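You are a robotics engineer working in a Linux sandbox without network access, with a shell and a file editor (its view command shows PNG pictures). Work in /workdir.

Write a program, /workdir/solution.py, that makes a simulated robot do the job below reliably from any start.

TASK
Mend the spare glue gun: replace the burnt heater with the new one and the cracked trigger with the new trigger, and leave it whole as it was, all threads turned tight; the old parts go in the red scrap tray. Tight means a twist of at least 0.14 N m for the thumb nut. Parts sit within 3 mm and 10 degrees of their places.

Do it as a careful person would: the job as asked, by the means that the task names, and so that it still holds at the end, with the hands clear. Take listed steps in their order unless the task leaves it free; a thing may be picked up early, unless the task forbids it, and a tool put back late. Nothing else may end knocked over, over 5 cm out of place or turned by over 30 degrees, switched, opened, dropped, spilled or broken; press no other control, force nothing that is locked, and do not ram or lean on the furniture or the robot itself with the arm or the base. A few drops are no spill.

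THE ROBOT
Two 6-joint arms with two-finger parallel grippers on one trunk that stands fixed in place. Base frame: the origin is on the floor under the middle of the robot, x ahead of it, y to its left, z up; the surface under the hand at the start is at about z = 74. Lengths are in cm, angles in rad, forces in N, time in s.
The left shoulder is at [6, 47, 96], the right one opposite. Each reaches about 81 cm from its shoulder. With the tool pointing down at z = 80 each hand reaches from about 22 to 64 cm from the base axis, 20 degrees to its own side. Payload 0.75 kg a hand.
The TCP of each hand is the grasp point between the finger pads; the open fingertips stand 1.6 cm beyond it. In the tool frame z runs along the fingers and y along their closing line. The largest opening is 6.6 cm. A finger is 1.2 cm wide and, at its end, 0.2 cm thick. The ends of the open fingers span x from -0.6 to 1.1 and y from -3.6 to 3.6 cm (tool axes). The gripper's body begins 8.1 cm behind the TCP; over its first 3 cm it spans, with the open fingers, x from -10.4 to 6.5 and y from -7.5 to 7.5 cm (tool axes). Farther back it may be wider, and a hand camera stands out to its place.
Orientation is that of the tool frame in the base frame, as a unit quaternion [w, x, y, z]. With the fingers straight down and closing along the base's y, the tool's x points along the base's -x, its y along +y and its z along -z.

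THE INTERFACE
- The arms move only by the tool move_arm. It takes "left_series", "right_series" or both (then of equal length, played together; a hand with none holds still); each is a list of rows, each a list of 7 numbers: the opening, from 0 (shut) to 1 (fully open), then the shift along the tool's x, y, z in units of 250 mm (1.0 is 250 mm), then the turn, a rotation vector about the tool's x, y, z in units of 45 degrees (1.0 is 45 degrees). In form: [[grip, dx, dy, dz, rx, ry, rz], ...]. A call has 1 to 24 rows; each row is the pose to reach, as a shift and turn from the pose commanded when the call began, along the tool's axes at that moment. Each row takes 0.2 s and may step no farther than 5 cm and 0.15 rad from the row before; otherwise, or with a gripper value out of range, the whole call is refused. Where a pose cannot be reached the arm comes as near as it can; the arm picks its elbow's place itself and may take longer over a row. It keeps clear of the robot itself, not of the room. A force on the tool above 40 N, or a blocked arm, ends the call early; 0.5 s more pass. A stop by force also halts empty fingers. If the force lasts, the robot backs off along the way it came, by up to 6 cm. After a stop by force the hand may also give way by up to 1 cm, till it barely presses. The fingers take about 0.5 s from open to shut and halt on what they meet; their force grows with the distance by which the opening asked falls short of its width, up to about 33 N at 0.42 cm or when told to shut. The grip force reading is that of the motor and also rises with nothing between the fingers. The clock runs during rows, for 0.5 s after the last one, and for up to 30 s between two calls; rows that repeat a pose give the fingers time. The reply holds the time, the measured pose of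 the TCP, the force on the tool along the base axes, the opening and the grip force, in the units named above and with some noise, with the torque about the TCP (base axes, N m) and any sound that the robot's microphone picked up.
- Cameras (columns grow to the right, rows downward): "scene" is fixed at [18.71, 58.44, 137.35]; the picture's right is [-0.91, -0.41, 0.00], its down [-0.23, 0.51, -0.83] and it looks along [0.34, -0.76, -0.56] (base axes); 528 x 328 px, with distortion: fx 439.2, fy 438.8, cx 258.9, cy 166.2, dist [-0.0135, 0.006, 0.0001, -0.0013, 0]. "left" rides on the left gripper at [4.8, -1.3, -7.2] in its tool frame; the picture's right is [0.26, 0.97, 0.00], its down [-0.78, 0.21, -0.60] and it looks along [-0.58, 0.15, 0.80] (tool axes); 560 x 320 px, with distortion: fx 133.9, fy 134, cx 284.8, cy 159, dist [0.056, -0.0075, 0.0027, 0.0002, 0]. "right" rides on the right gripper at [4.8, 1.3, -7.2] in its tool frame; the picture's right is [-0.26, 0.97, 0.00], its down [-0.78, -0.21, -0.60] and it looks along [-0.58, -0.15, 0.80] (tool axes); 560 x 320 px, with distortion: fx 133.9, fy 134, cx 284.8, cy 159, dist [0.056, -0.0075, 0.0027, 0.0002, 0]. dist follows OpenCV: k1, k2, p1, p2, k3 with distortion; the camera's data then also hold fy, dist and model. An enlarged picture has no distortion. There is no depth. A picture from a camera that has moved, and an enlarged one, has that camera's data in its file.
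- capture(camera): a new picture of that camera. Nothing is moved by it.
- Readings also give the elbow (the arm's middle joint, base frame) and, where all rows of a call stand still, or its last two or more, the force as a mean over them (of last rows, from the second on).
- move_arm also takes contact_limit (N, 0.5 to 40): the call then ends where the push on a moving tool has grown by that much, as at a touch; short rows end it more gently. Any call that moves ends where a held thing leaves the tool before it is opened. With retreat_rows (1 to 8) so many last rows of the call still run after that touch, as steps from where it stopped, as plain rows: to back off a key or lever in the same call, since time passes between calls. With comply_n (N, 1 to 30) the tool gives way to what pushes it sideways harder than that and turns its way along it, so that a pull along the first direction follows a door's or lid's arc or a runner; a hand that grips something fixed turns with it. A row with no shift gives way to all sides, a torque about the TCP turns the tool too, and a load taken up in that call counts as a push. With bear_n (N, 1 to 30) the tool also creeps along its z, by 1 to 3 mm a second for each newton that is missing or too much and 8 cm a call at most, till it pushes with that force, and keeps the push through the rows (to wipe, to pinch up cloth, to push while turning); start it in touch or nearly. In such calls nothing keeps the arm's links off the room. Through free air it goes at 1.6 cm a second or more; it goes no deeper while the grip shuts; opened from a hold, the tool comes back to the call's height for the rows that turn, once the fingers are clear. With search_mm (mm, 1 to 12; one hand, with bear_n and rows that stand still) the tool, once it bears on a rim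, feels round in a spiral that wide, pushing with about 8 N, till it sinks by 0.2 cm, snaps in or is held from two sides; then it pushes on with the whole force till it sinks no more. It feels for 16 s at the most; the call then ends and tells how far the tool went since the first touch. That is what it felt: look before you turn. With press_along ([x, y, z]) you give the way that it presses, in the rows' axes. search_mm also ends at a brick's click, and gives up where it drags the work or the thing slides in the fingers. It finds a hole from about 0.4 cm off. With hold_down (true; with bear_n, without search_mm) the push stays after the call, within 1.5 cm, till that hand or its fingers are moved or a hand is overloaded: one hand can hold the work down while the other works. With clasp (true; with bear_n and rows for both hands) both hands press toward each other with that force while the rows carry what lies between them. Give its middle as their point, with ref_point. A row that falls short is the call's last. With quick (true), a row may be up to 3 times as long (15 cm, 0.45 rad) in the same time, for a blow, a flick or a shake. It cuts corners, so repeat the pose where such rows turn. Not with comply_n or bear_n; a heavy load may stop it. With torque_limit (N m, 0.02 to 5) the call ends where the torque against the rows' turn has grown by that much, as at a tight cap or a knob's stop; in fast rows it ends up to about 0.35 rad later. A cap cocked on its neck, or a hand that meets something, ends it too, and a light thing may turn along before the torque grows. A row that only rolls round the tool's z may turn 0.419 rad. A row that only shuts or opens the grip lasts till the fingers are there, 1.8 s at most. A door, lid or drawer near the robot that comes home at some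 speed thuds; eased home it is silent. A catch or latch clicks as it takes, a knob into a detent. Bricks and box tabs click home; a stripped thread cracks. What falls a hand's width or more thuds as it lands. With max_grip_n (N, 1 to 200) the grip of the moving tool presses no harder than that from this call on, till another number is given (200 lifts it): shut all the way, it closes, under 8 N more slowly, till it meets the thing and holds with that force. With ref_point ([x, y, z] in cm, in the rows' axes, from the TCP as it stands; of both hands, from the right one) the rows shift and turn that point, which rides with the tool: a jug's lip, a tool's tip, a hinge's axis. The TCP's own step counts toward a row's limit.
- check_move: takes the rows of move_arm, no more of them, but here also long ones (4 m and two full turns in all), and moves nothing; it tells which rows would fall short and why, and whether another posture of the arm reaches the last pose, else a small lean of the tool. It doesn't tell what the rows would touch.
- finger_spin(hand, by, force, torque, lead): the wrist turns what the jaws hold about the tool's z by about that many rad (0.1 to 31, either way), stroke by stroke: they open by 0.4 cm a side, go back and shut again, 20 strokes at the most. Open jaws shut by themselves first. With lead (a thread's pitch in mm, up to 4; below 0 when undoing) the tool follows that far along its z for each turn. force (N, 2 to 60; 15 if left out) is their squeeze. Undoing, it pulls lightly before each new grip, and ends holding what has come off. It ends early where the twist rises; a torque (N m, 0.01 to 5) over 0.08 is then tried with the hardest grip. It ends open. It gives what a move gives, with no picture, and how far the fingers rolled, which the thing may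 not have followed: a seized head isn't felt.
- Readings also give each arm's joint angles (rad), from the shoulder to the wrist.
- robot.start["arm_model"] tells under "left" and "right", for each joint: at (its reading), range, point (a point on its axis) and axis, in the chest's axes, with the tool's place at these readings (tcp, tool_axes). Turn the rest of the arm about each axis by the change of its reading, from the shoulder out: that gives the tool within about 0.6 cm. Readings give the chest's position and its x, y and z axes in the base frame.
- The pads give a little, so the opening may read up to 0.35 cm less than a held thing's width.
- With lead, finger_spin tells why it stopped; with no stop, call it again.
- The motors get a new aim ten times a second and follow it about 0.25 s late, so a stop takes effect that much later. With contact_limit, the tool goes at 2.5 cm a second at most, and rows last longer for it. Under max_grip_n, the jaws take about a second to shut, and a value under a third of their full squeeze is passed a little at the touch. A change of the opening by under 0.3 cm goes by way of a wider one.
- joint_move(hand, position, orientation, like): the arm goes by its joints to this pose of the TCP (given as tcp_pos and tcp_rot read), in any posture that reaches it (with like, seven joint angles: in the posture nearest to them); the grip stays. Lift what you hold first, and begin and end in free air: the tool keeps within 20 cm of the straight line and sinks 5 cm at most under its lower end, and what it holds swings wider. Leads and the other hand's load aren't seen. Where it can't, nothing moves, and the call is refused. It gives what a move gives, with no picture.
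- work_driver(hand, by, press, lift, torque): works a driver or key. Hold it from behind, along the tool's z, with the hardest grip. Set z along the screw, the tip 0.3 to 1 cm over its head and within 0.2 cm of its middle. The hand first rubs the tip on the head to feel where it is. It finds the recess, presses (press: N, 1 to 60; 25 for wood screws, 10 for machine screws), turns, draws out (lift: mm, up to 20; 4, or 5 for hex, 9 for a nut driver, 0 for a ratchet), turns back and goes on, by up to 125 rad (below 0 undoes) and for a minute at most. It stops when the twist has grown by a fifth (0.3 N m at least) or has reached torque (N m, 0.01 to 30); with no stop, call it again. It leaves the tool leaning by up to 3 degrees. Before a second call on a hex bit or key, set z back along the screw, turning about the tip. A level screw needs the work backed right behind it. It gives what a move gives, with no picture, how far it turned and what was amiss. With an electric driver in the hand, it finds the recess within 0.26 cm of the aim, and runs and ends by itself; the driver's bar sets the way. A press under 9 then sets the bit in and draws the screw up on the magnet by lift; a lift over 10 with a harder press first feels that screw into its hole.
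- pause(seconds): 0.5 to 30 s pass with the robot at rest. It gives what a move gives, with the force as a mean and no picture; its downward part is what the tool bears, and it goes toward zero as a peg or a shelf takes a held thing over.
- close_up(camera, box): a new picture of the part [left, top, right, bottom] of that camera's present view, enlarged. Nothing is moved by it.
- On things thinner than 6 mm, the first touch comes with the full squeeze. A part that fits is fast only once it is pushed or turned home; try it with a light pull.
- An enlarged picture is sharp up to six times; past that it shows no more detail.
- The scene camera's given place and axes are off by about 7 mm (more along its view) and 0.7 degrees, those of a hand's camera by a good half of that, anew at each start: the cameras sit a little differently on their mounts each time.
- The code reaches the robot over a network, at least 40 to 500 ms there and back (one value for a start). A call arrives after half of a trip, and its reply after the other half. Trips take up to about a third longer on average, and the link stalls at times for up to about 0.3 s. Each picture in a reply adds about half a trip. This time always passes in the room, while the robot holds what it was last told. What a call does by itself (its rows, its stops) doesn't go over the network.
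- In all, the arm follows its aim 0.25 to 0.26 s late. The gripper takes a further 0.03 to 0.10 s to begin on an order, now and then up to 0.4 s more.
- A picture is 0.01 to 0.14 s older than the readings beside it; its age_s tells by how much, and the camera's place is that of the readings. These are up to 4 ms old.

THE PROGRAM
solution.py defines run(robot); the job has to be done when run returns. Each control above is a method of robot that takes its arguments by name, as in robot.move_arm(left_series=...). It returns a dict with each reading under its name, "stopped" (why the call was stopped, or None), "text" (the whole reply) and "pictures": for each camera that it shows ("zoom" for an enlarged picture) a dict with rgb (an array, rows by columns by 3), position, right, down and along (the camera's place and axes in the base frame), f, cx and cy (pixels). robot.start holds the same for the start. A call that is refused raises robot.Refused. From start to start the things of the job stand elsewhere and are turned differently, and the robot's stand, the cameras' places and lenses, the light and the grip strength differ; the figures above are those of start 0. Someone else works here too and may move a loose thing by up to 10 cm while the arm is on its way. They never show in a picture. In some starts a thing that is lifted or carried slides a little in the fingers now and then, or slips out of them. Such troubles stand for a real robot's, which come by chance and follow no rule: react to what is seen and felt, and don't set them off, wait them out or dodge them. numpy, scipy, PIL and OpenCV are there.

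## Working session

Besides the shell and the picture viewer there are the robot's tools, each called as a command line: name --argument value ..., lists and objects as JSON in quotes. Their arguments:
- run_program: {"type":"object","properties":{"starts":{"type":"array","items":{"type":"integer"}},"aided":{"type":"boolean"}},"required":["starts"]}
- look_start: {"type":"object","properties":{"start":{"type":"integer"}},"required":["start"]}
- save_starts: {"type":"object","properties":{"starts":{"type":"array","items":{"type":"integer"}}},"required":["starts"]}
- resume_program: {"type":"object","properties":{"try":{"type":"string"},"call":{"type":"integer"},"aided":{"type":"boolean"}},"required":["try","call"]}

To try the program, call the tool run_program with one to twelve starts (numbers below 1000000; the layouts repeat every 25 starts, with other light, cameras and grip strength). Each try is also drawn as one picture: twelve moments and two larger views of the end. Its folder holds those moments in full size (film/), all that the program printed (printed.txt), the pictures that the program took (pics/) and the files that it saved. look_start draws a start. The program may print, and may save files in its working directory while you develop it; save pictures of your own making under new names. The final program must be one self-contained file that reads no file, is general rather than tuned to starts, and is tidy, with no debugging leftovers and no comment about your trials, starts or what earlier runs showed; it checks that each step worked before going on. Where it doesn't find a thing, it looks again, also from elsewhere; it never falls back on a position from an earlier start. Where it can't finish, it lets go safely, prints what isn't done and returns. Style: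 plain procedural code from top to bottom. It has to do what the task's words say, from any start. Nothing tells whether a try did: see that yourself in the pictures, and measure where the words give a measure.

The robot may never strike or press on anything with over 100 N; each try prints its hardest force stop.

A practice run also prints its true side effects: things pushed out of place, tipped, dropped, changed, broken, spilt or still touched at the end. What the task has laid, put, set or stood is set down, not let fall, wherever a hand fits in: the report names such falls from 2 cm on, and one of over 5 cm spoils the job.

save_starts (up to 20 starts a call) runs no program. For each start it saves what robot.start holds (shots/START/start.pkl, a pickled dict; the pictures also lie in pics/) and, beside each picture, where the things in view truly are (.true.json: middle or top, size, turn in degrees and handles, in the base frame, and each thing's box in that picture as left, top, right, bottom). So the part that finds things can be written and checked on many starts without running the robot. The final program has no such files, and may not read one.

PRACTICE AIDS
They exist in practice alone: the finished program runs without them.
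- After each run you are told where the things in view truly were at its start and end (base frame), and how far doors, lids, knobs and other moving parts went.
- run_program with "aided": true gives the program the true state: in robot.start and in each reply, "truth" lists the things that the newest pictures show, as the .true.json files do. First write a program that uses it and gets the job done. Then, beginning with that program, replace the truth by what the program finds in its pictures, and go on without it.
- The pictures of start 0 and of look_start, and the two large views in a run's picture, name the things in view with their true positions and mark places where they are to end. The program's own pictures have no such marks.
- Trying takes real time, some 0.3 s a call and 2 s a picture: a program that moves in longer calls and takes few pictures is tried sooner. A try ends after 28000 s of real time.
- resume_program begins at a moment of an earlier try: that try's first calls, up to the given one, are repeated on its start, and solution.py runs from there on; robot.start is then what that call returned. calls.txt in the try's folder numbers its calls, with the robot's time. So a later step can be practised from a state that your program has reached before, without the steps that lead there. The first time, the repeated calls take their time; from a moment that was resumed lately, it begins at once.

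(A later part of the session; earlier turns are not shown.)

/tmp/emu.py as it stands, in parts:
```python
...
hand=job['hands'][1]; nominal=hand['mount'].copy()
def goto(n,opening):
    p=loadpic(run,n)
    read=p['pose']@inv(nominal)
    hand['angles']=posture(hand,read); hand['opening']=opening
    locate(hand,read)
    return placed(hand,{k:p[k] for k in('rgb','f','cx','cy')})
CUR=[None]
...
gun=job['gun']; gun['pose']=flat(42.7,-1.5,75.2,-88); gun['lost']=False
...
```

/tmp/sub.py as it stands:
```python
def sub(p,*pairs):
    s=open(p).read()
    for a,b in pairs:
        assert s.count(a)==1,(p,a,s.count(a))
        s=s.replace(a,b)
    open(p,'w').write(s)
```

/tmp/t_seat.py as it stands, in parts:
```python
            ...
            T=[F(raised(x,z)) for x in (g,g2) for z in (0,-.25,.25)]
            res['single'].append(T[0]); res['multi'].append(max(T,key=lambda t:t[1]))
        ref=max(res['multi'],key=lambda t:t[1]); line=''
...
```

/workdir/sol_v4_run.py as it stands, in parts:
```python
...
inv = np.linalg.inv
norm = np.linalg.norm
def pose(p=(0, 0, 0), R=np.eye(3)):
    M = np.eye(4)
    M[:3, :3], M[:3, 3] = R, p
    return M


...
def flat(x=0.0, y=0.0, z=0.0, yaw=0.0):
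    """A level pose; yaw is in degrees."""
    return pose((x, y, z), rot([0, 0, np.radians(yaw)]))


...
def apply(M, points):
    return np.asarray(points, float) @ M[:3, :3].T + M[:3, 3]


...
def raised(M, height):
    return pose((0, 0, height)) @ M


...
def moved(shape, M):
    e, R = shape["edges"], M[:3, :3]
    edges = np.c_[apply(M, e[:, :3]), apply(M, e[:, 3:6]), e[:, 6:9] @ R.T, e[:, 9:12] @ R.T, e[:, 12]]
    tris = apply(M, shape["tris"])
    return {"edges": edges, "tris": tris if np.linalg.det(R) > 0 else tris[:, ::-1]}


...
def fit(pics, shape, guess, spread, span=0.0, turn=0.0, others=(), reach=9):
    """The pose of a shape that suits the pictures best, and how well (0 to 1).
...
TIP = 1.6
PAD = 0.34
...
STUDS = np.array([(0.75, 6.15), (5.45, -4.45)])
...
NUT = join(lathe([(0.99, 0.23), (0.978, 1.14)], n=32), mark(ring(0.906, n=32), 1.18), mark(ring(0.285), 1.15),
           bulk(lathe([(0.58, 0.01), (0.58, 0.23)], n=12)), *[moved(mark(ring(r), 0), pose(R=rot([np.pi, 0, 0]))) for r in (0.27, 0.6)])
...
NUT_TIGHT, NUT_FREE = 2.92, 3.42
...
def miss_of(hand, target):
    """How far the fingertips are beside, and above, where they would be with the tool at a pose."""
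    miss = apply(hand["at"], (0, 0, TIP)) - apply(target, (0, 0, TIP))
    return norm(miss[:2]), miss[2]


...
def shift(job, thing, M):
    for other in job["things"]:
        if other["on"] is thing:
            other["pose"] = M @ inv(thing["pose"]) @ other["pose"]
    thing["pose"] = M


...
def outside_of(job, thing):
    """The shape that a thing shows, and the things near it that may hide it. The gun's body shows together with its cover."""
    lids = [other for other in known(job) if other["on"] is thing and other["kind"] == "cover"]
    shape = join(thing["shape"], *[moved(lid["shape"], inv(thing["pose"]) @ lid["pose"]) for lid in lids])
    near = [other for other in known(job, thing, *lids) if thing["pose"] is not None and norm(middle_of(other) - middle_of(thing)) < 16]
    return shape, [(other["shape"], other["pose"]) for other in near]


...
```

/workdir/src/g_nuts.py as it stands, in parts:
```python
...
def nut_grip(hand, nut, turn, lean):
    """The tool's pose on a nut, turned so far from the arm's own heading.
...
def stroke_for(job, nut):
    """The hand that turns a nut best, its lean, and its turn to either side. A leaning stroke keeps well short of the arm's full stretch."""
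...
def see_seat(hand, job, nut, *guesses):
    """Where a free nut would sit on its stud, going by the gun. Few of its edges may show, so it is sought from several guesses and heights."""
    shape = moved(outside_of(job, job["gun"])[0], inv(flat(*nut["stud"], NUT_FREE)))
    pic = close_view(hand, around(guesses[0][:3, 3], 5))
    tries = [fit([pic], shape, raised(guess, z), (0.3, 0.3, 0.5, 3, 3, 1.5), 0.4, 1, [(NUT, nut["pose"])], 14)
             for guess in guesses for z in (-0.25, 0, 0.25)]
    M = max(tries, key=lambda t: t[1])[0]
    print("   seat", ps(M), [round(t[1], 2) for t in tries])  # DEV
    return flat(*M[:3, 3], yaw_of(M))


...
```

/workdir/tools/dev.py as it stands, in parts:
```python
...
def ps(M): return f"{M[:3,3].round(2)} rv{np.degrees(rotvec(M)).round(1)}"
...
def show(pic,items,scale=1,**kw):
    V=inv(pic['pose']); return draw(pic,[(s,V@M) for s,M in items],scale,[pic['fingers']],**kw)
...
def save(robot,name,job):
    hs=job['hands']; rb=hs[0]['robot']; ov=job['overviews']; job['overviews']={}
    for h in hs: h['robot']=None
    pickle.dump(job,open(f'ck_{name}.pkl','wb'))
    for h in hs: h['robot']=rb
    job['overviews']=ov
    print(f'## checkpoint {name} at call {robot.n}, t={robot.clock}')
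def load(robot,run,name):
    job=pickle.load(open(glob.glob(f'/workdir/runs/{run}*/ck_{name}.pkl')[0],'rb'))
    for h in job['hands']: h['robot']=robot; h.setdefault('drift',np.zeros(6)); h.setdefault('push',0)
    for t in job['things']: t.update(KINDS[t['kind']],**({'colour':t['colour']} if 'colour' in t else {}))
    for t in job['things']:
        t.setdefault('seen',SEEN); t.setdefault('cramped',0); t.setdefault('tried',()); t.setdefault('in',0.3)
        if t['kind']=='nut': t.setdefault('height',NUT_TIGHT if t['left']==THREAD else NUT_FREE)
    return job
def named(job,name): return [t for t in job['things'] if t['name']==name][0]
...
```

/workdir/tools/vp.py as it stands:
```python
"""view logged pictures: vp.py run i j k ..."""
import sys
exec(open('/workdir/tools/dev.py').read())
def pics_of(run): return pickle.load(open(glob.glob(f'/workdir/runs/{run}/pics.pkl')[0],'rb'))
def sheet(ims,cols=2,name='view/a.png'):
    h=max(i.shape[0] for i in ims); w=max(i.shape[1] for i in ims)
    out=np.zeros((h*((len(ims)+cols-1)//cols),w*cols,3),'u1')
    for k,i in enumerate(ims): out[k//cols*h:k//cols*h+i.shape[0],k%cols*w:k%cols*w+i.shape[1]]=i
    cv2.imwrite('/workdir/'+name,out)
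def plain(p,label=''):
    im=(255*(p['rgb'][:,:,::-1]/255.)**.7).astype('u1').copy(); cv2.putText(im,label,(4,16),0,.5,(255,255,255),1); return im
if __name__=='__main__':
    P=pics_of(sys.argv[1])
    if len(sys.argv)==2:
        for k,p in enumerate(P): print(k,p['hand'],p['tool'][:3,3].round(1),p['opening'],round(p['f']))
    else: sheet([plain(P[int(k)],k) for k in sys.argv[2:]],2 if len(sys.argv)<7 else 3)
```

```bash
cd /workdir && cat > /tmp/b.py <<'E'
__name__='t'; exec(open('/workdir/tools/vp.py').read())
import re
rng=np.random.default_rng(1); ims=[]
for run,k in (('050_start277',129),('050_start278',100),('050_start277',97)):
    P=pics_of(run); txt=open(f'/workdir/runs/{run}/printed.txt').read()
    cks=[(int(c),n) for n,c in re.findall(r'## checkpoint (\w+) at call (\d+)',txt)]
    p=P[k]; prior=[n for c,n in cks if c<p['n']]
    job=load(None,run,prior[-1]); gun=job['gun']
    tip=apply(inv(gun['pose'])@p['tool'],(PAD,0,TIP))
    i=int(np.argmin(norm(STUDS-tip[:2],axis=1)))
    nut=named(job,['upper nut','lower nut'][i])
    seat=gun['pose']@flat(*STUDS[i],NUT_FREE)
    nut['pose']=raised(seat,max(tip[2]-3.8,0))
    shape=moved(outside_of(job,gun)[0],inv(flat(*STUDS[i],NUT_FREE)))
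    F=lambda g:fit([p],shape,g,(0.3,0.3,0.5,3,3,1.5),0.4,1,[(NUT,nut['pose'])],14)
    T=[F(pose(rng.normal(0,.25,3))@seat) for _ in range(24)]
    T.sort(key=lambda t:-t[1]); print(run,k,i,'tip',tip.round(2))
    shown=[]
    for M,s in T:
        if all(abs(M[2,3]-o[2,3])>.15 for o in shown): shown.append(M); print('  ',ps(inv(seat)@M),round(s,2))
    ims+=[show(p,[(shape,M)]) for M in (shown+shown)[:2]]
sheet(ims,2)
E
python3 /tmp/b.py
```

```text
050_start277 129 1 tip [ 5.48 -3.89  3.94]
   [ 0.16  0.07 -0.12] rv[-0.2  0.1 -0.1] 0.71
050_start278 100 0 tip [0.75 6.7  4.14]
   [-0.08  0.02  0.16] rv[-0.8 -0.1  0.2] 0.62
   [0.5  0.06 0.33] rv[-0.4 -2.2  0.9] 0.5
   [ 0.43  0.82 -0.89] rv[-1.6 -0.3  0. ] 0.44
050_start277 97 0 tip [0.74 6.05 4.58]
   [-0.08 -0.18  0.04] rv[-5.5 -1.2  0.2] 0.66
   [-0.03 -0.03  0.65] rv[-1.3 -0.9  0.1] 0.66
```

View /workdir/view/a.png

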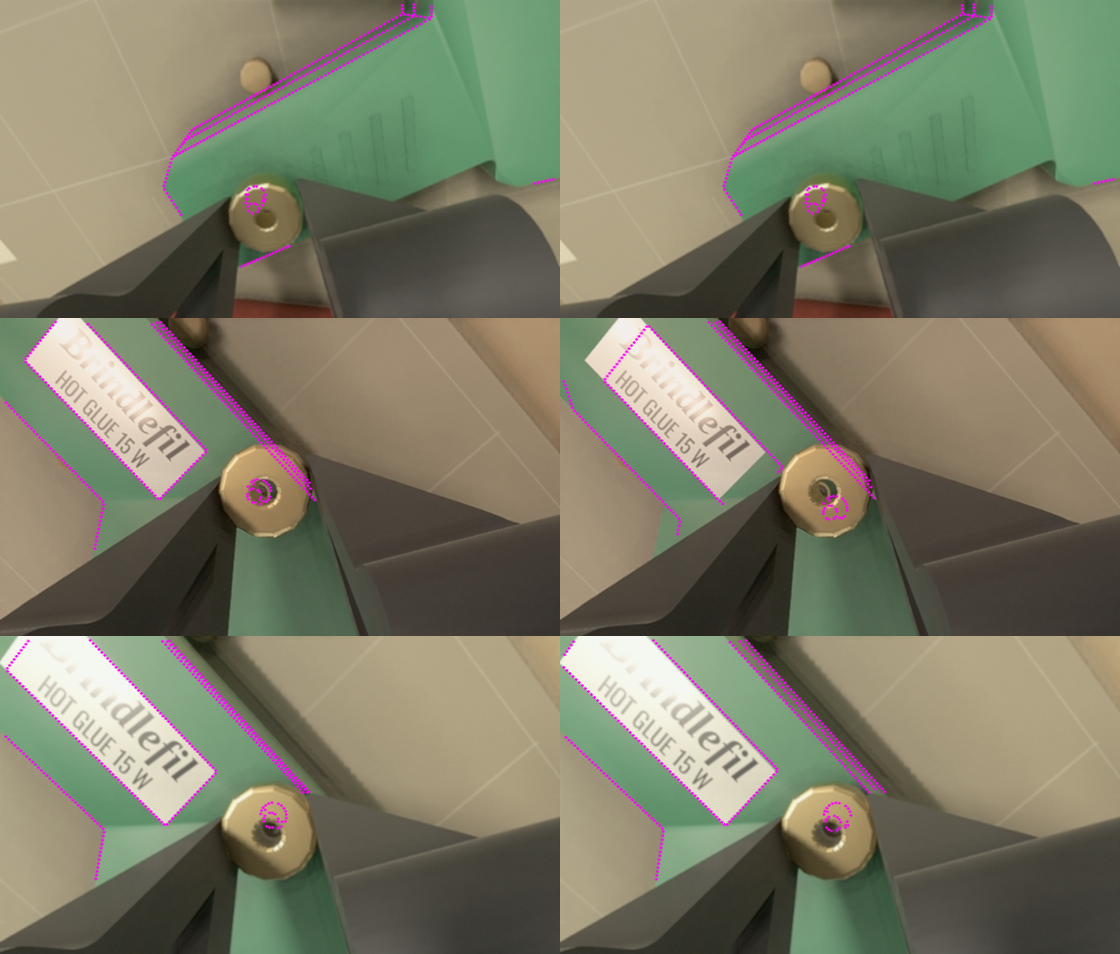

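```bash
cd /workdir && python3 - <<'E'
exec(open('/tmp/sub.py').read())
sub('src/g_nuts.py',('''    M = max(tries, key=lambda t: t[1])[0]
    print("   seat"''','''    M = max(tries, key=lambda t: t[1] - 0.2 * min(norm((t[0] - guess)[:3, 3]) for guess in guesses))[0]
    print("   seat"'''))
sub('/tmp/t_seat.py',("res['multi'].append(max(T,key=lambda t:t[1]))","res['multi'].append(max(T,key=lambda t:t[1]-0.2*min(norm((t[0]-x)[:3,3]) for x in (g,g2))))"))
E
cat > /tmp/b.py <<'E'
exec(open('/tmp/emu.py').read())
lean,sweep=stroke_for(job,nut)[1:]
rng=np.random.default_rng(0)
import io,contextlib
print('=====')
G0=gun['pose']
for k in range(16):
    op=rng.uniform(1.75,2.0); d=rng.normal(0,.08,3)
    shift(job,gun,pose(d)@G0); nut['pose']=gun['pose']@flat(*nut['stud'],NUT_FREE)
    CUR[0]=('174',op); goto(*CUR[0])
    grip=nut_grip(hand,nut,sweep,lean); start=raised(grip, max(miss_of(hand, grip)[1], 0))
    seat=nut['pose']; out=[]
    with contextlib.redirect_stdout(io.StringIO()):
        seat=see_seat(hand,job,nut,seat,hand['at']@inv(grip)@seat); in_hand=inv(hand['at'])@seat
        for n in ('177','179'):
            CUR[0]=(n,op); goto(*CUR[0]); carried=hand['at']@in_hand; nut['pose']=carried
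            out.append((round(float(carried[2,3]-see_seat(hand,job,nut,seat,carried)[2,3]),2),round(float(miss_of(hand,start)[1]),2)))
    print(d.round(2),ps(seat),'gap,lift',out)
E
(python3 /tmp/b.py | sed -n '/=====/,$p' > /tmp/o3.txt; python3 /tmp/t_seat.py 048_start257 048_start262 048_start265 048_start274 050_start275 > /tmp/o1.txt) &
python3 /tmp/t_seat.py 050_start276 050_start277 050_start278 050_start279 > /tmp/o2.txt; wait; cat /tmp/o3.txt /tmp/o1.txt /tmp/o2.txt
```

```text
=====
[-0.01  0.05  0.01] [49.52 -0.48 78.92] rv[  0.    0.  -89.2] gap,lift [(0.57, 0.61), (0.7, 0.67)]
[0.03 0.1  0.08] [49.51 -0.47 78.92] rv[  0.    0.  -89.2] gap,lift [(0.58, 0.61), (0.71, 0.67)]
[-0.1  -0.05  0.  ] [49.52 -0.47 78.93] rv[  0.    0.  -89.2] gap,lift [(0.58, 0.61), (0.71, 0.67)]
[-0.02 -0.1  -0.06] [49.51 -0.48 78.93] rv[  0.    0.  -89.2] gap,lift [(0.59, 0.61), (0.71, 0.67)]
[-0.03  0.03  0.08] [49.51 -0.48 78.93] rv[  0.    0.  -89.2] gap,lift [(0.59, 0.61), (0.7, 0.67)]
[ 0.11 -0.05  0.03] [49.51 -0.46 78.92] rv[  0.    0.  -89.1] gap,lift [(0.58, 0.61), (0.71, 0.67)]
[ 0.01 -0.06 -0.07] [49.51 -0.47 78.93] rv[  0.    0.  -89.2] gap,lift [(0.58, 0.61), (0.71, 0.67)]
[ 0.02 -0.08 -0.02] [49.51 -0.48 78.93] rv[  0.    0.  -89.2] gap,lift [(0.58, 0.61), (0.71, 0.67)]
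[0.04 0.02 0.03] [49.51 -0.46 78.92] rv[  0.    0.  -89.1] gap,lift [(0.58, 0.61), (0.71, 0.67)]
[-0.01  0.06  0.12] [49.51 -0.47 78.92] rv[  0.    0.  -89.2] gap,lift [(0.58, 0.61), (0.71, 0.67)]
[0.12 0.11 0.06] [49.52 -0.48 78.92] rv[  0.    0.  -89.2] gap,lift [(0.57, 0.61), (0.71, 0.67)]
[-0.03  0.12  0.16] [49.51 -0.48 78.93] rv[  0.    0.  -89.2] gap,lift [(0.59, 0.61), (0.71, 0.67)]
[ 0.11  0.03 -0.1 ] [49.51 -0.46 78.92] rv[  0.    0.  -89.1] gap,lift [(0.57, 0.61), (0.71, 0.67)]
[ 0.05 -0.1   0.03] [49.51 -0.48 78.93] rv[  0.    0.  -89.2] gap,lift [(0.59, 0.61), (0.72, 0.67)]
[ 0.06 -0.09 -0.05] [49.51 -0.47 78.92] rv[  0.    0.  -89.2] gap,lift [(0.57, 0.61), (0.71, 0.67)]
[-0.09  0.14 -0.04] [49.52 -0.47 78.92] rv[  0.    0.  -89.2] gap,lift [(0.56, 0.61), (0.71, 0.67)]
048_start262 125 601 0.82  single [-0.53  0.   -0.  ] [0.67, 0.81, 0.81]
048_start265 104 490 0.77  single [0.12 0.15 0.15] [0.74, 0.74, 0.74]
{'single': [np.int64(3), 135], 'multi': [np.int64(0), 135]}
050_start277 97 465 0.66  single [ 0.    0.   -0.48] [0.66, 0.66, 0.65] multi [ 0.    0.   -0.48] [0.66, 0.66, 0.65]
050_start277 129 606 0.74  single [-0.44 -0.44 -0.44] [0.71, 0.71, 0.71] multi [-0.48 -0.45  0.  ] [0.71, 0.71, 0.74]
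050_start278 95 428 0.68  single [0.02 0.   0.14] [0.67, 0.68, 0.52]
050_start278 100 442 0.64  single [0.56 0.56 0.54] [0.61, 0.61, 0.61] multi [0.53 0.53 0.  ] [0.62, 0.62, 0.64]
050_start278 101 445 0.61  single [0.23 0.01 0.01] [0.51, 0.61, 0.61]
{'single': [np.int64(9), 201], 'multi': [np.int64(5), 201]}
```

```bash
cd /workdir && cat > /tmp/seq.py <<'E'
import sys,glob,json,numpy as np
run=sys.argv[1]
calls=[l.split() for l in open(f'/workdir/runs/{run}/calls.txt') if l[0].isdigit()]
pics=sorted(glob.glob(f'/workdir/runs/{run}/pics/*_zoom.json'))
k=0; s=''; lo,hi=int(sys.argv[2]),int(sys.argv[3])
for c in calls:
    n=int(c[0]); t={'joint_move':'j','move_arm':'m','close_up':'C'}[c[3]]
    if t=='C':
        j=json.load(open(pics[k])); name=pics[k].split('/')[-1][:-10]; k+=1
        if lo<=n<=hi: print(f"{s} {n}@{c[1]} {name} {np.round(j['position'],0).astype(int).tolist()}",end=' | ')
        s=''
    else: s+=t
E
python3 /tmp/seq.py 051_start281 40 657 | sed 's/, /,/g'
```

```text
jjm 42@62.8 052 [52,-2,87] | jjmmjjjmj 52@77.8 064 [45,-8,89] |  53@78.2 065 [45,-8,89] | jjjm 58@83.8 071 [52,-2,87] | jmm 62@93.5 076 [52,-2,87] | jmm 66@102.9 082 [52,-2,88] | jjmm 71@113.4 088 [52,-2,88] | mm 74@122.0 092 [52,-2,88] | jjmm 79@132.4 098 [52,-2,88] | jmm 83@142.2 103 [52,-2,87] | jmm 87@151.6 108 [52,-2,88] | m 89@156.2 111 [54,-7,88] | jj 92@158.3 114 [54,-7,88] | jj 95@160.5 117 [54,-7,88] | jj 98@162.6 120 [54,-7,89] | jm 101@165.9 124 [43,-19,90] | jjjjjjmjj 111@175.3 135 [44,-19,87] | mmj 115@180.9 139 [35,-14,89] |  116@181.2 140 [35,-14,89] | jjm 120@185.9 145 [41,-7,87] | mm 123@194.4 148 [41,-7,87] | mm 126@203.5 152 [41,-7,87] | jmm 130@213.1 157 [41,-7,87] | mm 133@221.4 160 [41,-7,87] | mm 136@230.1 164 [41,-7,87] | jmm 140@239.5 169 [41,-7,88] | mm 143@248.1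 172 [41,-7,88] | m 145@252.7 175 [44,-11,88] | jj 148@254.8 178 [44,-11,88] | jm 151@260.8 181 [47,-21,90] | jjjjjmjj 160@269.3 191 [47,-20,87] | jmj 164@275.3 195 [38,-9,88] | jjjjmjjjjjjjjm 179@292.3 211 [39,1,89] | jjjjmjj 187@299.5 220 [40,1,87] | jmj 191@306.2 224 [49,-13,88] | jjjjmjjjjm 202@319.2 236 [48,-24,89] | jjjjjjmjj 212@328.1 246 [48,-23,86] | mmj 216@334.4 251 [50,0,88] | jjmjjjjjm 226@346.6 261 [33,-28,92] |  227@346.9 262 [33,-28,92] | jjjjjmjj 236@355.0 272 [34,-28,89] | jmmj 241@364.4 277 [47,-8,87] | jjjmjjjjjm 252@376.8 289 [40,-38,90] |  253@377.1 290 [40,-38,90] | jjjjjmjj 262@385.7 299 [39,-38,88] | jmj 266@390.1 303 [47,-32,88] | jjmmmm 273@404.7 311 [49,0,90] | jj 276@406.9 314 [49,0,87] | jjjjjjjjjjjjmjj 292@421.9 331 [49,0,88] | jmmj 297@433.1 336 [51,-20,87] | jjjjjmmm 306@442.9 346 [47,-8,89] | jjj 310@446.0 350 [47,-8,87] | jjjjjjjmjj 321@456.0 361 [47,-8,88] |  322@456.3 362 [47,-8,88] | jmj 326@462.7 367 [48,-23,86] | jjjjmmm 334@473.9 375 [49,-13,89] | jj 337@476.0 378 [49,-13,87] | jjjjmjj 345@483.1 386 [49,-13,88] | jmj 349@488.3 391 [40,1,87] | jjjjjmmjm 359@501.2 401 [44,-10,90] | mj 362@504.4 404 [37,-10,90] | jjjjjjjjjjjmjj 377@517.9 420 [38,-10,88] | jmj 381@524.8 424 [42,-20,87] | jjjmmm 388@533.3 431 [53,-6,89] | jjj 392@536.4 435 [53,-6,89] | jjjjjjjjjjj 404@547.0 448 [53,-6,88] | jjj 408@549.9 452 [53,-6,89] | j 410@551.2 454 [53,-6,89] | jjjjjjj 418@558.1 462 [52,-7,89] | jj 421@560.2 465 [52,-7,89] | j 423@561.5 467 [52,-7,89] | jj 426@563.5 470 [52,-7,90] | j 428@564.8 472 [52,-6,89] | jjjjjjjjjjmjj 442@577.5 487 [51,-7,91] | mmj 446@585.2 491 [45,-8,90] |  447@585.5 492 [45,-8,90] | jjjm 452@591.4 497 [54,-6,88] | mm 455@600.1 501 [54,-6,88] | jmm 459@610.0 505 [54,-7,88] | mm 462@619.0 508 [54,-7,88] | jmm 466@628.8 512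 [54,-7,88] | mm 469@637.3 516 [54,-7,88] | jmm 473@646.5 520 [48,-11,88] | mm 476@654.6 523 [49,-12,88] | jjmjjjjjjjjjm 490@673.5 538 [49,-12,87] | mjjjjjjjjjm 502@690.4 550 [49,-12,87] | mjjjjjjjm 512@701.5 560 [44,-7,87] | jjmj 517@707.8 566 [41,-22,86] | jjjjmmm 525@717.9 574 [40,-6,89] | j 527@719.1 576 [40,-7,89] | jjjjjjjj 536@726.7 585 [40,-7,88] | jj 539@728.9 588 [40,-7,89] | j 541@730.2 590 [40,-7,89] |  542@730.5 591 [40,-7,89] | jjjjjjjjjj 553@740.0 602 [40,-7,88] | jj 556@742.1 606 [40,-7,89] | j 558@743.3 608 [40,-7,89] | j 560@744.7 610 [40,-7,89] | jjjjjjjjjjmjj 574@757.3 624 [40,-7,90] | mj 577@761.5 627 [35,-13,90] |  578@761.7 628 [35,-13,90] | jjm 582@766.6 632 [44,-11,88] | mm 585@775.6 635 [44,-11,88] | mm 588@784.1 639 [44,-11,88] | jjjmm 594@795.7 645 [44,-11,88] | mm 597@804.2 648 [44,-11,88] | jmm 601@813.6 652 [44,-11,87] | jjjmm 607@824.3 659 [38,-16,87] | jjjmm 613@834.8 665 [39,-16,87] | jmjjjjjjjjjm 626@852.6 678 [39,-17,87] | jjjmjjjjjjjjjm 641@872.5 694 [39,-16,87] | jmjjjjjjjjm 653@885.4 706 [33,-11,87] | 
```

```bash
cd /workdir && cat > /tmp/sh.py <<'E'
import sys
from PIL import Image, ImageDraw
names=sys.argv[1:]; W,H=420,240
S=Image.new('RGB',(W*3,H*((len(names)+2)//3)))
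for i,x in enumerate(names):
    run,n=x.split(':') if ':' in x else (run,x)
    im=Image.open(f'/workdir/runs/{run}/pics/{n}_zoom.png').convert('RGB').resize((W,H))
    ImageDraw.Draw(im).text((4,4),run[-3:]+' '+n,fill=(255,255,0))
    S.paste(im,((i%3)*W,(i//3)*H))
S.save('/workdir/view/a.png')
E
python3 /tmp/seq.py 051_start281 1 42 | sed 's/, /,/g'; python3 /tmp/sh.py 051_start281:052 064 065 071 076 448 452 454 462 465 467 470 472 487 492
```

```text
mm 3@7.5 004 [38,-6,100] | m 5@10.4 006 [41,-6,98] | m 7@13.4 009 [41,-8,97] | m 9@15.5 011 [38,-8,97] |  10@15.9 012 [38,-8,97] | m 12@18.9 015 [47,-8,97] | m 14@21.9 017 [43,-9,91] | m 16@26.0 020 [39,-3,92] | m 18@29.5 022 [42,-1,97] | m 20@32.8 025 [38,-8,92] | m 22@36.0 027 [35,-26,102] | m 24@39.0 030 [33,-30,98] | m 26@41.7 032 [31,-36,98] | m 28@45.1 035 [40,-28,91] | m 30@47.9 037 [44,-33,91] | m 32@51.3 040 [43,-16,91] | m 34@54.0 042 [45,-22,92] | mj 37@57.8 046 [45,-9,89] |  38@58.1 047 [45,-9,89] | jjm 42@62.8 052 [52,-2,87] | 
```

View /workdir/view/a.png

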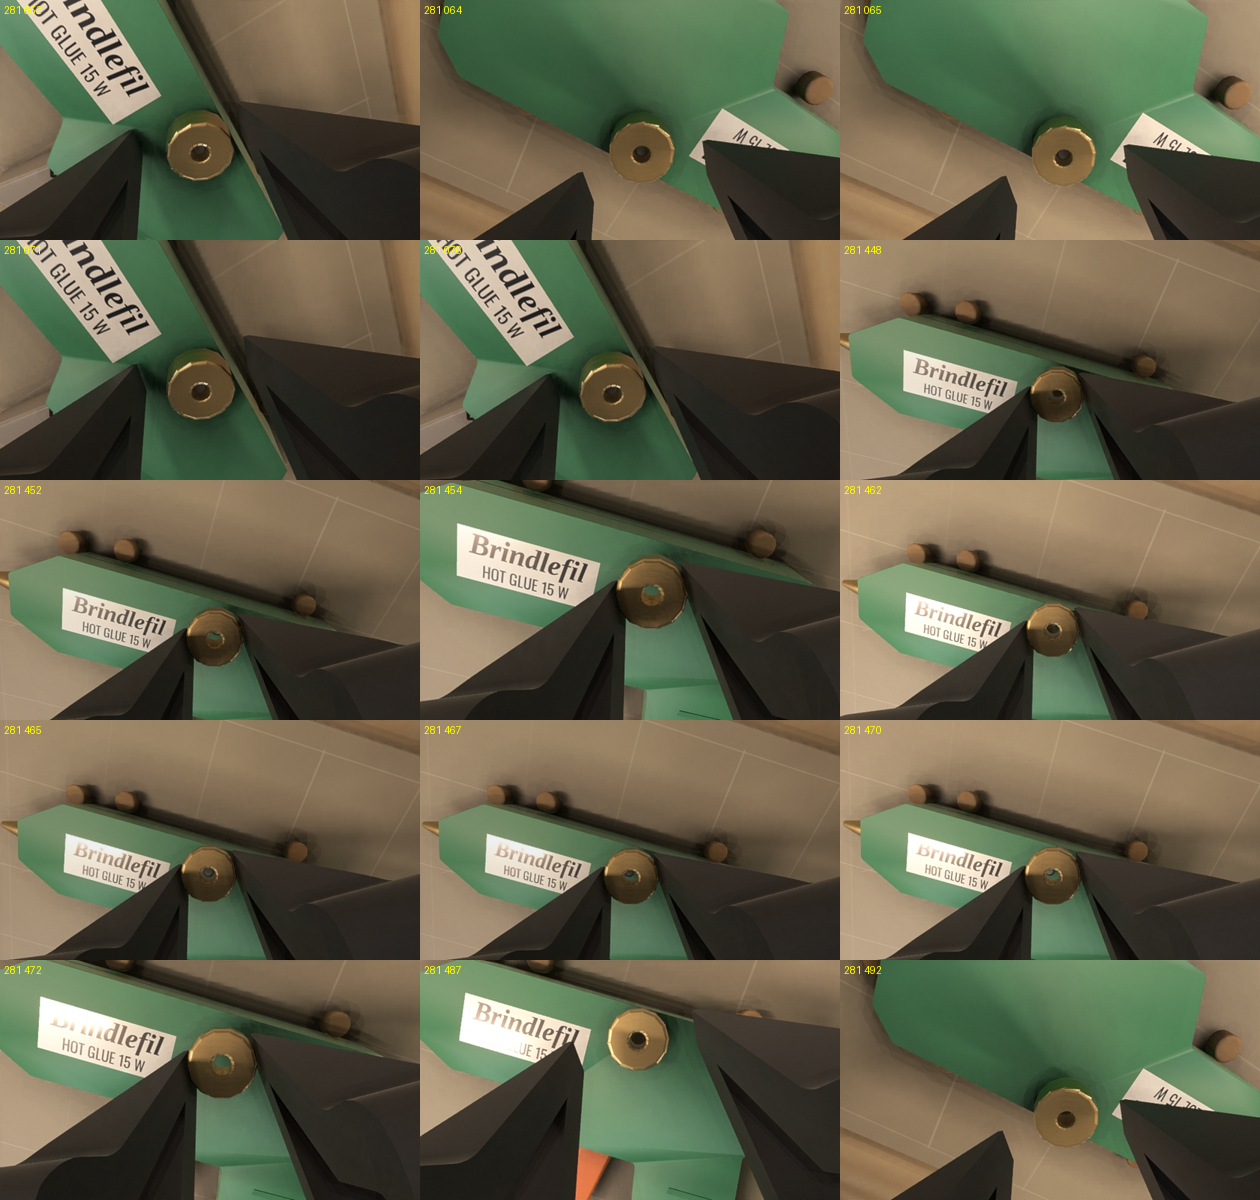

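```bash
cd /workdir && python3 /tmp/seq.py 052_start286 270 660 | sed 's/, /,/g'
```

```text
jjjjjjjmmm 273@440.1 312 [38,4,90] | jj 276@442.7 315 [38,4,87] | jjjjjjjmjj 287@454.2 327 [39,4,88] | jmj 291@460.6 331 [48,-30,85] | jjjjmmj 299@471.0 339 [43,-33,86] | jjjjjmmm 308@486.4 349 [33,-6,89] | jjjjmjj 316@494.7 357 [33,-6,87] | jmj 320@500.4 361 [27,-5,87] | jjjjjjmmm 330@513.7 372 [37,-6,90] | jj 333@516.4 375 [37,-6,87] | jjjjjjjjmjj 345@529.0 387 [37,-6,88] |  346@529.6 388 [37,-6,88] | jmj 350@536.0 393 [24,-15,86] | jjjjmmm 358@547.0 401 [33,-4,88] | jj 361@549.6 404 [33,-4,86] | jjjjjjjjjmjj 374@563.3 418 [34,-4,87] | jmj 378@569.5 422 [26,5,85] | jjjmmjm 386@580.4 430 [30,-13,89] | mjj 390@585.1 434 [26,-9,87] | jjjjjjjjjj 401@596.1 446 [26,-9,87] | jjjjjjjjjjjj 414@609.3 459 [26,-9,87] | jjjjjjjjjjjjj 428@623.6 473 [26,-9,87] | jjjjjjjjjjjjjjjjjjjj 449@645.3 495 [26,-9,87] | jjjjjjjjjjjjjjjjj 467@663.7 514 [26,-9,87] | jjjjjjjjjjjjjj 482@679.1 529 [26,-9,87] | jjjjjjjjjjjj 495@692.6 542 [25,-9,87] | jjjjjjjjjjjjjjjm 512@710.6 560 [30,-14,88] | mj 515@714.5 563 [25,-9,86] | jjjjjjj 523@722.4 571 [25,-9,86] | jjjjjjjjjjj 535@734.5 584 [25,-9,86] | jjjjjjjjjjj 547@746.5 596 [24,-9,86] | jjjjjjjjjjjjj 561@761.0 610 [24,-9,86] | jjjjjjjj 570@770.0 620 [24,-9,86] | jjjjjjjjjjjjjmjj 587@787.7 637 [24,-9,85] | jmj 591@794.8 641 [32,-19,86] | jjjmmm 598@805.9 648 [40,-1,89] | jj 601@808.5 651 [40,-1,88] | jjjjjjjjjjmjj 615@823.1 666 [40,-1,90] | mj 618@827.8 669 [35,-8,89] |  619@828.3 670 [35,-8,89] | jjm 623@833.6 674 [44,-4,88] | jjmm 628@845.1 679 [44,-4,88] | mm 631@854.7 683 [44,-4,88] | mm 634@863.9 686 [44,-4,88] | jmm 638@874.2 690 [44,-4,87] | jmm 642@884.2 694 [44,-4,88] | jmm 646@893.4 698 [40,-10,88] | mm 649@901.4 702 [40,-10,88] | 
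```

```bash
cd /workdir && python3 /tmp/sh.py 052_start286:418 422 430 434 446 473 514 542 560 563 571 596 610 620 637
```

```text
(no output)
```

View /workdir/view/a.png

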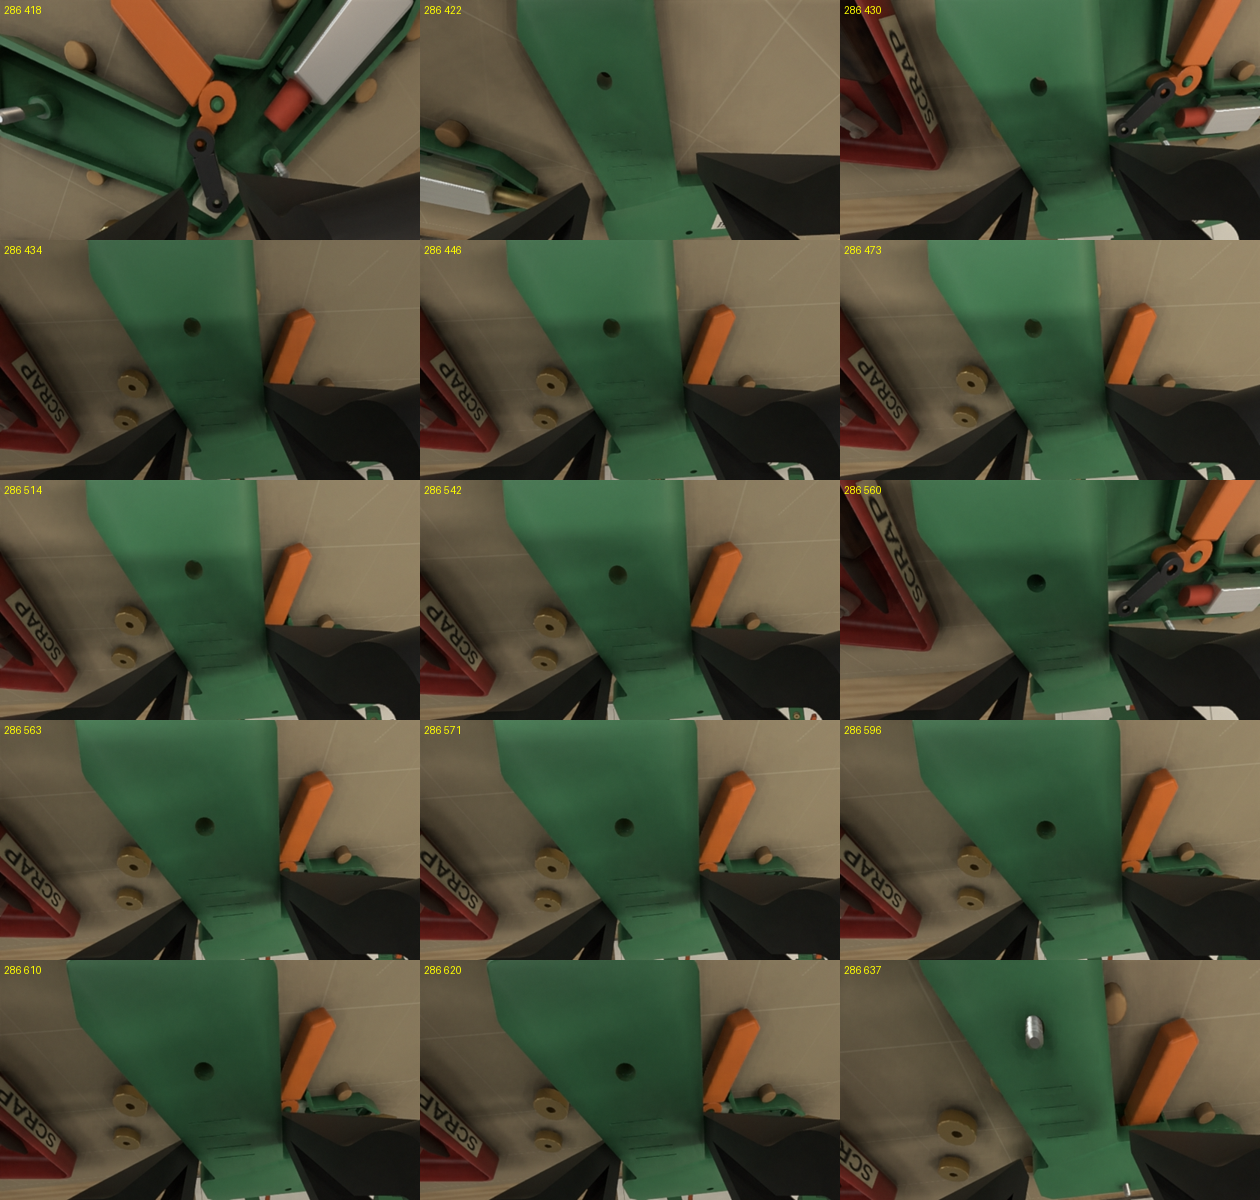

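```bash
cd /workdir && cat /tmp/land.py | head -30; python3 - <<'E'
import glob,re
for d in sorted(glob.glob('/workdir/runs/04[05-9]_*')+glob.glob('/workdir/runs/050_*')):
    t=open(d+'/printed.txt').read()
    segs=re.split(r'  plan ',t)
    c=[s for s in segs if s.startswith('cover')]
    out=[]
    for s in c[1:]:
        s=s.split('## checkpoint')[0]
        L=[l for l in s.split('\n') if l.startswith('   lower')]
        out.append([re.findall(r'\(\[([^\]]*)\]',l)[-1].split(', ')[2] for l in L])
    print(d[-12:],out)
E
```

```text
import glob,re
from collections import defaultdict
out=defaultdict(list)
for d in sorted(glob.glob('runs/050_*')):
    try: L=open(d+'/printed.txt').read().split('\n')
    except: continue
    cur=None; seq=[]; nxt=''
    def flush():
        global seq
        if cur and seq and nxt.startswith(('put','do up')): out[cur.split()[-1]].append((d[5:],seq))
        seq=[]
    for l in L:
        if l.startswith('   next:'): flush(); nxt=l[9:]
        m=re.match(r'  plan (.*?) (right|left) ',l)
        if m: flush(); cur=m.group(1)
        if l.startswith('   lower'):
            t=re.findall(r'\(\[(.*?), (.*?), (.*?)\], (.*?)\)',l)
            seq.append(f"{float(t[-1][2]):+.2f}({float(t[-1][3]):.0f})")
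    flush()
for k,v in out.items():
    print('==',k,len(v))
    for d,s in v:
        if k=='nut' or len(s)>1: print('  ',d,*s)
    print('   singles',*[s[0] for d,s in v if len(s)==1 and k!='nut'])
040_start230 [['0.08']]
040_start231 [['-0.14']]
040_start233 [['0.03']]
040_start236 []
040_start239 [['2.34', '-0.02']]
045_start245 [[], ['-0.16']]
045_start246 [['-0.06']]
045_start247 [[], ['-0.08']]
045_start248 [['-0.06']]
045_start249 [['-0.09']]
046_start249 []
047_start252 [['2.27', '2.31', '-0.05']]
047_start253 [['-0.12']]
047_start257 []
047_start260 [['2.27', '2.26', '-0.12']]
047_start261 [['2.38', '2.39', '2.36', '2.3', '2.38', '-0.15']]
048_start257 [['2.22', '-0.22']]
048_start262 [['0.03']]
048_start265 [['-0.14']]
048_start272 [['2.19', '2.29', '-0.17']]
048_start274 [['-0.12']]
049_start272 []
050_start275 [['-0.13']]
050_start276 [['0.05'], ['2.19', '-0.13']]
050_start277 [['1.06', '-0.2']]
050_start278 [['-0.03']]
050_start279 [['-0.04']]
```

```bash
cd /workdir && python3 - <<'E'
import glob,re,numpy as np
def vec(s): return np.array([float(x) for x in s.split()])
for d in sorted(glob.glob('/workdir/runs/04[05-9]_*')+glob.glob('/workdir/runs/050_*')):
    t=open(d+'/printed.txt').read()
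    segs=re.split(r'  plan ',t)
    c=[s for s in segs if s.startswith('cover')]
    for s in c[1:]:
        s=s.split('## checkpoint')[0]
        L=[l for l in s.split('\n') if l.startswith('   lower')]
        G=re.findall(r'   gun \[(.*?)\] rv\[(.*?)\] (\S+)',s)
        if len(G)<2 or not L: continue
        a,b=G[0],G[-1]
        last=re.findall(r'\(\[([^\]]*)\]',L[-1])
        loads=re.findall(r'   load \[(.*?)\] rv\[(.*?)\] (\S+) loose \[(.*?)\] rv\[(.*?)\] (\S+)',s)
        print(d[-7:],s.split()[1],'n',len(L),'gun after-before',(vec(b[0])-vec(a[0])).round(2),round(vec(b[1])[2]-vec(a[1])[2],1),'sc',a[2],b[2],'| end',last[-1],'| load',[(l[2],l[5],round(vec(l[4])[1],1)) for l in loads][:3])
E
```

```text
tart230 right n 1 gun after-before [0.11 0.03 0.07] -0.2 sc 0.9 0.83 | end 0.13, 0.04, 0.08 | load [('0.91', '0.91', np.float64(0.2)), ('0.92', '0.93', np.float64(-0.1))]
tart231 right n 1 gun after-before [ 0.01 -0.06 -0.07] 0.2 sc 0.68 0.81 | end 0.07, -0.06, -0.14 | load [('0.64', '0.6', np.float64(-0.1)), ('0.65', '0.65', np.float64(-0.3))]
tart233 right n 1 gun after-before [0.06 0.13 0.01] -0.2 sc 0.82 0.82 | end 0.07, 0.07, 0.03 | load [('0.79', '0.82', np.float64(0.1)), ('0.79', '0.8', np.float64(-0.4))]
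tart239 right n 2 gun after-before [ 0.16  0.07 -0.01] -0.3 sc 0.81 0.83 | end 0.18, 0.05, -0.02 | load [('0.8', '0.8', np.float64(0.2)), ('0.8', '0.8', np.float64(0.0)), ('0.78', '0.83', np.float64(1.6))]
tart245 right n 1 gun after-before [ 0.12  0.08 -0.08] -0.1 sc 0.81 0.82 | end 0.14, 0.1, -0.16 | load [('0.79', '0.81', np.float64(-0.1)), ('0.81', '0.81', np.float64(-0.4))]
tart246 right n 1 gun after-before [ 0.09  0.08 -0.02] 0.1 sc 0.79 0.87 | end 0.12, 0.06, -0.06 | load [('0.81', '0.81', np.float64(0.2)), ('0.82', '0.81', np.float64(0.0))]
tart247 right n 1 gun after-before [ 0.02  0.05 -0.1 ] 0.1 sc 0.9 0.81 | end 0.04, 0.04, -0.08 | load [('0.87', '0.87', np.float64(0.0)), ('0.58', '0.85', np.float64(-2.5))]
tart248 right n 1 gun after-before [ 0.12 -0.01 -0.04] -0.5 sc 0.84 0.81 | end 0.12, -0.04, -0.06 | load [('0.83', '0.83', np.float64(0.1)), ('0.81', '0.81', np.float64(-0.2))]
tart249 right n 1 gun after-before [ 0.06  0.01 -0.01] -0.1 sc 0.9 0.83 | end 0.08, 0.03, -0.09 | load [('0.87', '0.87', np.float64(0.2)), ('0.85', '0.85', np.float64(0.0))]
tart252 right n 3 gun after-before [ 0.11  0.03 -0.02] -0.2 sc 0.88 0.82 | end 0.02, 0.03, -0.05 | load [('0.85', '0.85', np.float64(0.2)), ('0.84', '0.85', np.float64(0.0)), ('0.84', '0.84', np.float64(0.1))]
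tart253 right n 1 gun after-before [ 0.16  0.11 -0.07] -0.1 sc 0.83 0.8 | end 0.18, 0.11, -0.12 | load [('0.9', '0.91', np.float64(0.4)), ('0.91', '0.91', np.float64(0.1))]
tart260 right n 3 gun after-before [-0.13 -0.01 -0.12] 0.1 sc 0.8 0.86 | end 0.02, -0.06, -0.12 | load [('0.72', '0.74', np.float64(0.5)), ('0.81', '0.81', np.float64(-0.3)), ('0.8', '0.8', np.float64(0.0))]
tart261 right n 6 gun after-before [-0.02 -0.13 -0.19] 0.1 sc 0.83 0.76 | end 0.05, -0.08, -0.15 | load [('0.73', '0.75', np.float64(0.3)), ('0.76', '0.76', np.float64(0.2)), ('0.76', '0.78', np.float64(1.1))]
tart257 right n 2 gun after-before [ 0.05 -0.06 -0.15] 0.2 sc 0.78 0.83 | end 0.07, -0.03, -0.22 | load [('0.91', '0.91', np.float64(-0.0)), ('0.91', '0.91', np.float64(0.1)), ('0.92', '0.92', np.float64(0.0))]
tart262 right n 1 gun after-before [0.11 0.05 0.04] -0.3 sc 0.92 0.84 | end 0.07, 0.02, 0.03 | load [('0.92', '0.92', np.float64(0.2)), ('0.93', '0.93', np.float64(0.0))]
tart265 right n 1 gun after-before [-0.01 -0.07 -0.14] -0.2 sc 0.85 0.8 | end 0.01, -0.08, -0.14 | load [('0.82', '0.82', np.float64(0.3)), ('0.82', '0.83', np.float64(-0.1))]
tart272 right n 3 gun after-before [-0.02  0.06 -0.19] 0.2 sc 0.83 0.8 | end -0.05, 0.03, -0.17 | load [('0.84', '0.85', np.float64(0.2)), ('0.83', '0.83', np.float64(0.1)), ('0.84', '0.84', np.float64(0.4))]
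tart274 right n 1 gun after-before [ 0.01  0.03 -0.06] 0.3 sc 0.89 0.84 | end 0.06, 0.04, -0.12 | load [('0.79', '0.8', np.float64(0.2)), ('0.8', '0.8', np.float64(0.2))]
tart275 right n 1 gun after-before [ 0.1  -0.01 -0.09] -0.1 sc 0.75 0.84 | end 0.08, 0.01, -0.13 | load [('0.76', '0.76', np.float64(0.2)), ('0.79', '0.79', np.float64(0.1))]
tart276 right n 2 gun after-before [ 0.02 -0.09 -0.05] 0.2 sc 0.82 0.82 | end -0.01, -0.07, -0.13 | load [('0.77', '0.78', np.float64(0.1)), ('0.78', '0.79', np.float64(0.2)), ('0.78', '0.78', np.float64(0.1))]
tart277 right n 2 gun after-before [ 0.02  0.03 -0.07] 0.1 sc 0.7 0.8 | end 0.04, 0.03, -0.2 | load [('0.77', '0.77', np.float64(0.2)), ('0.78', '0.78', np.float64(0.1)), ('0.77', '0.78', np.float64(0.4))]
tart278 right n 1 gun after-before [ 0.03  0.03 -0.21] -0.4 sc 0.83 0.75 | end 0.07, 0.08, -0.03 | load [('0.81', '0.82', np.float64(0.4)), ('0.81', '0.81', np.float64(-0.1))]
tart279 right n 1 gun after-before [ 0.02  0.01 -0.03] 0.3 sc 0.79 0.86 | end 0.07, -0.02, -0.04 | load [('0.7', '0.7', np.float64(-0.4)), ('0.8', '0.8', np.float64(-0.6))]
```

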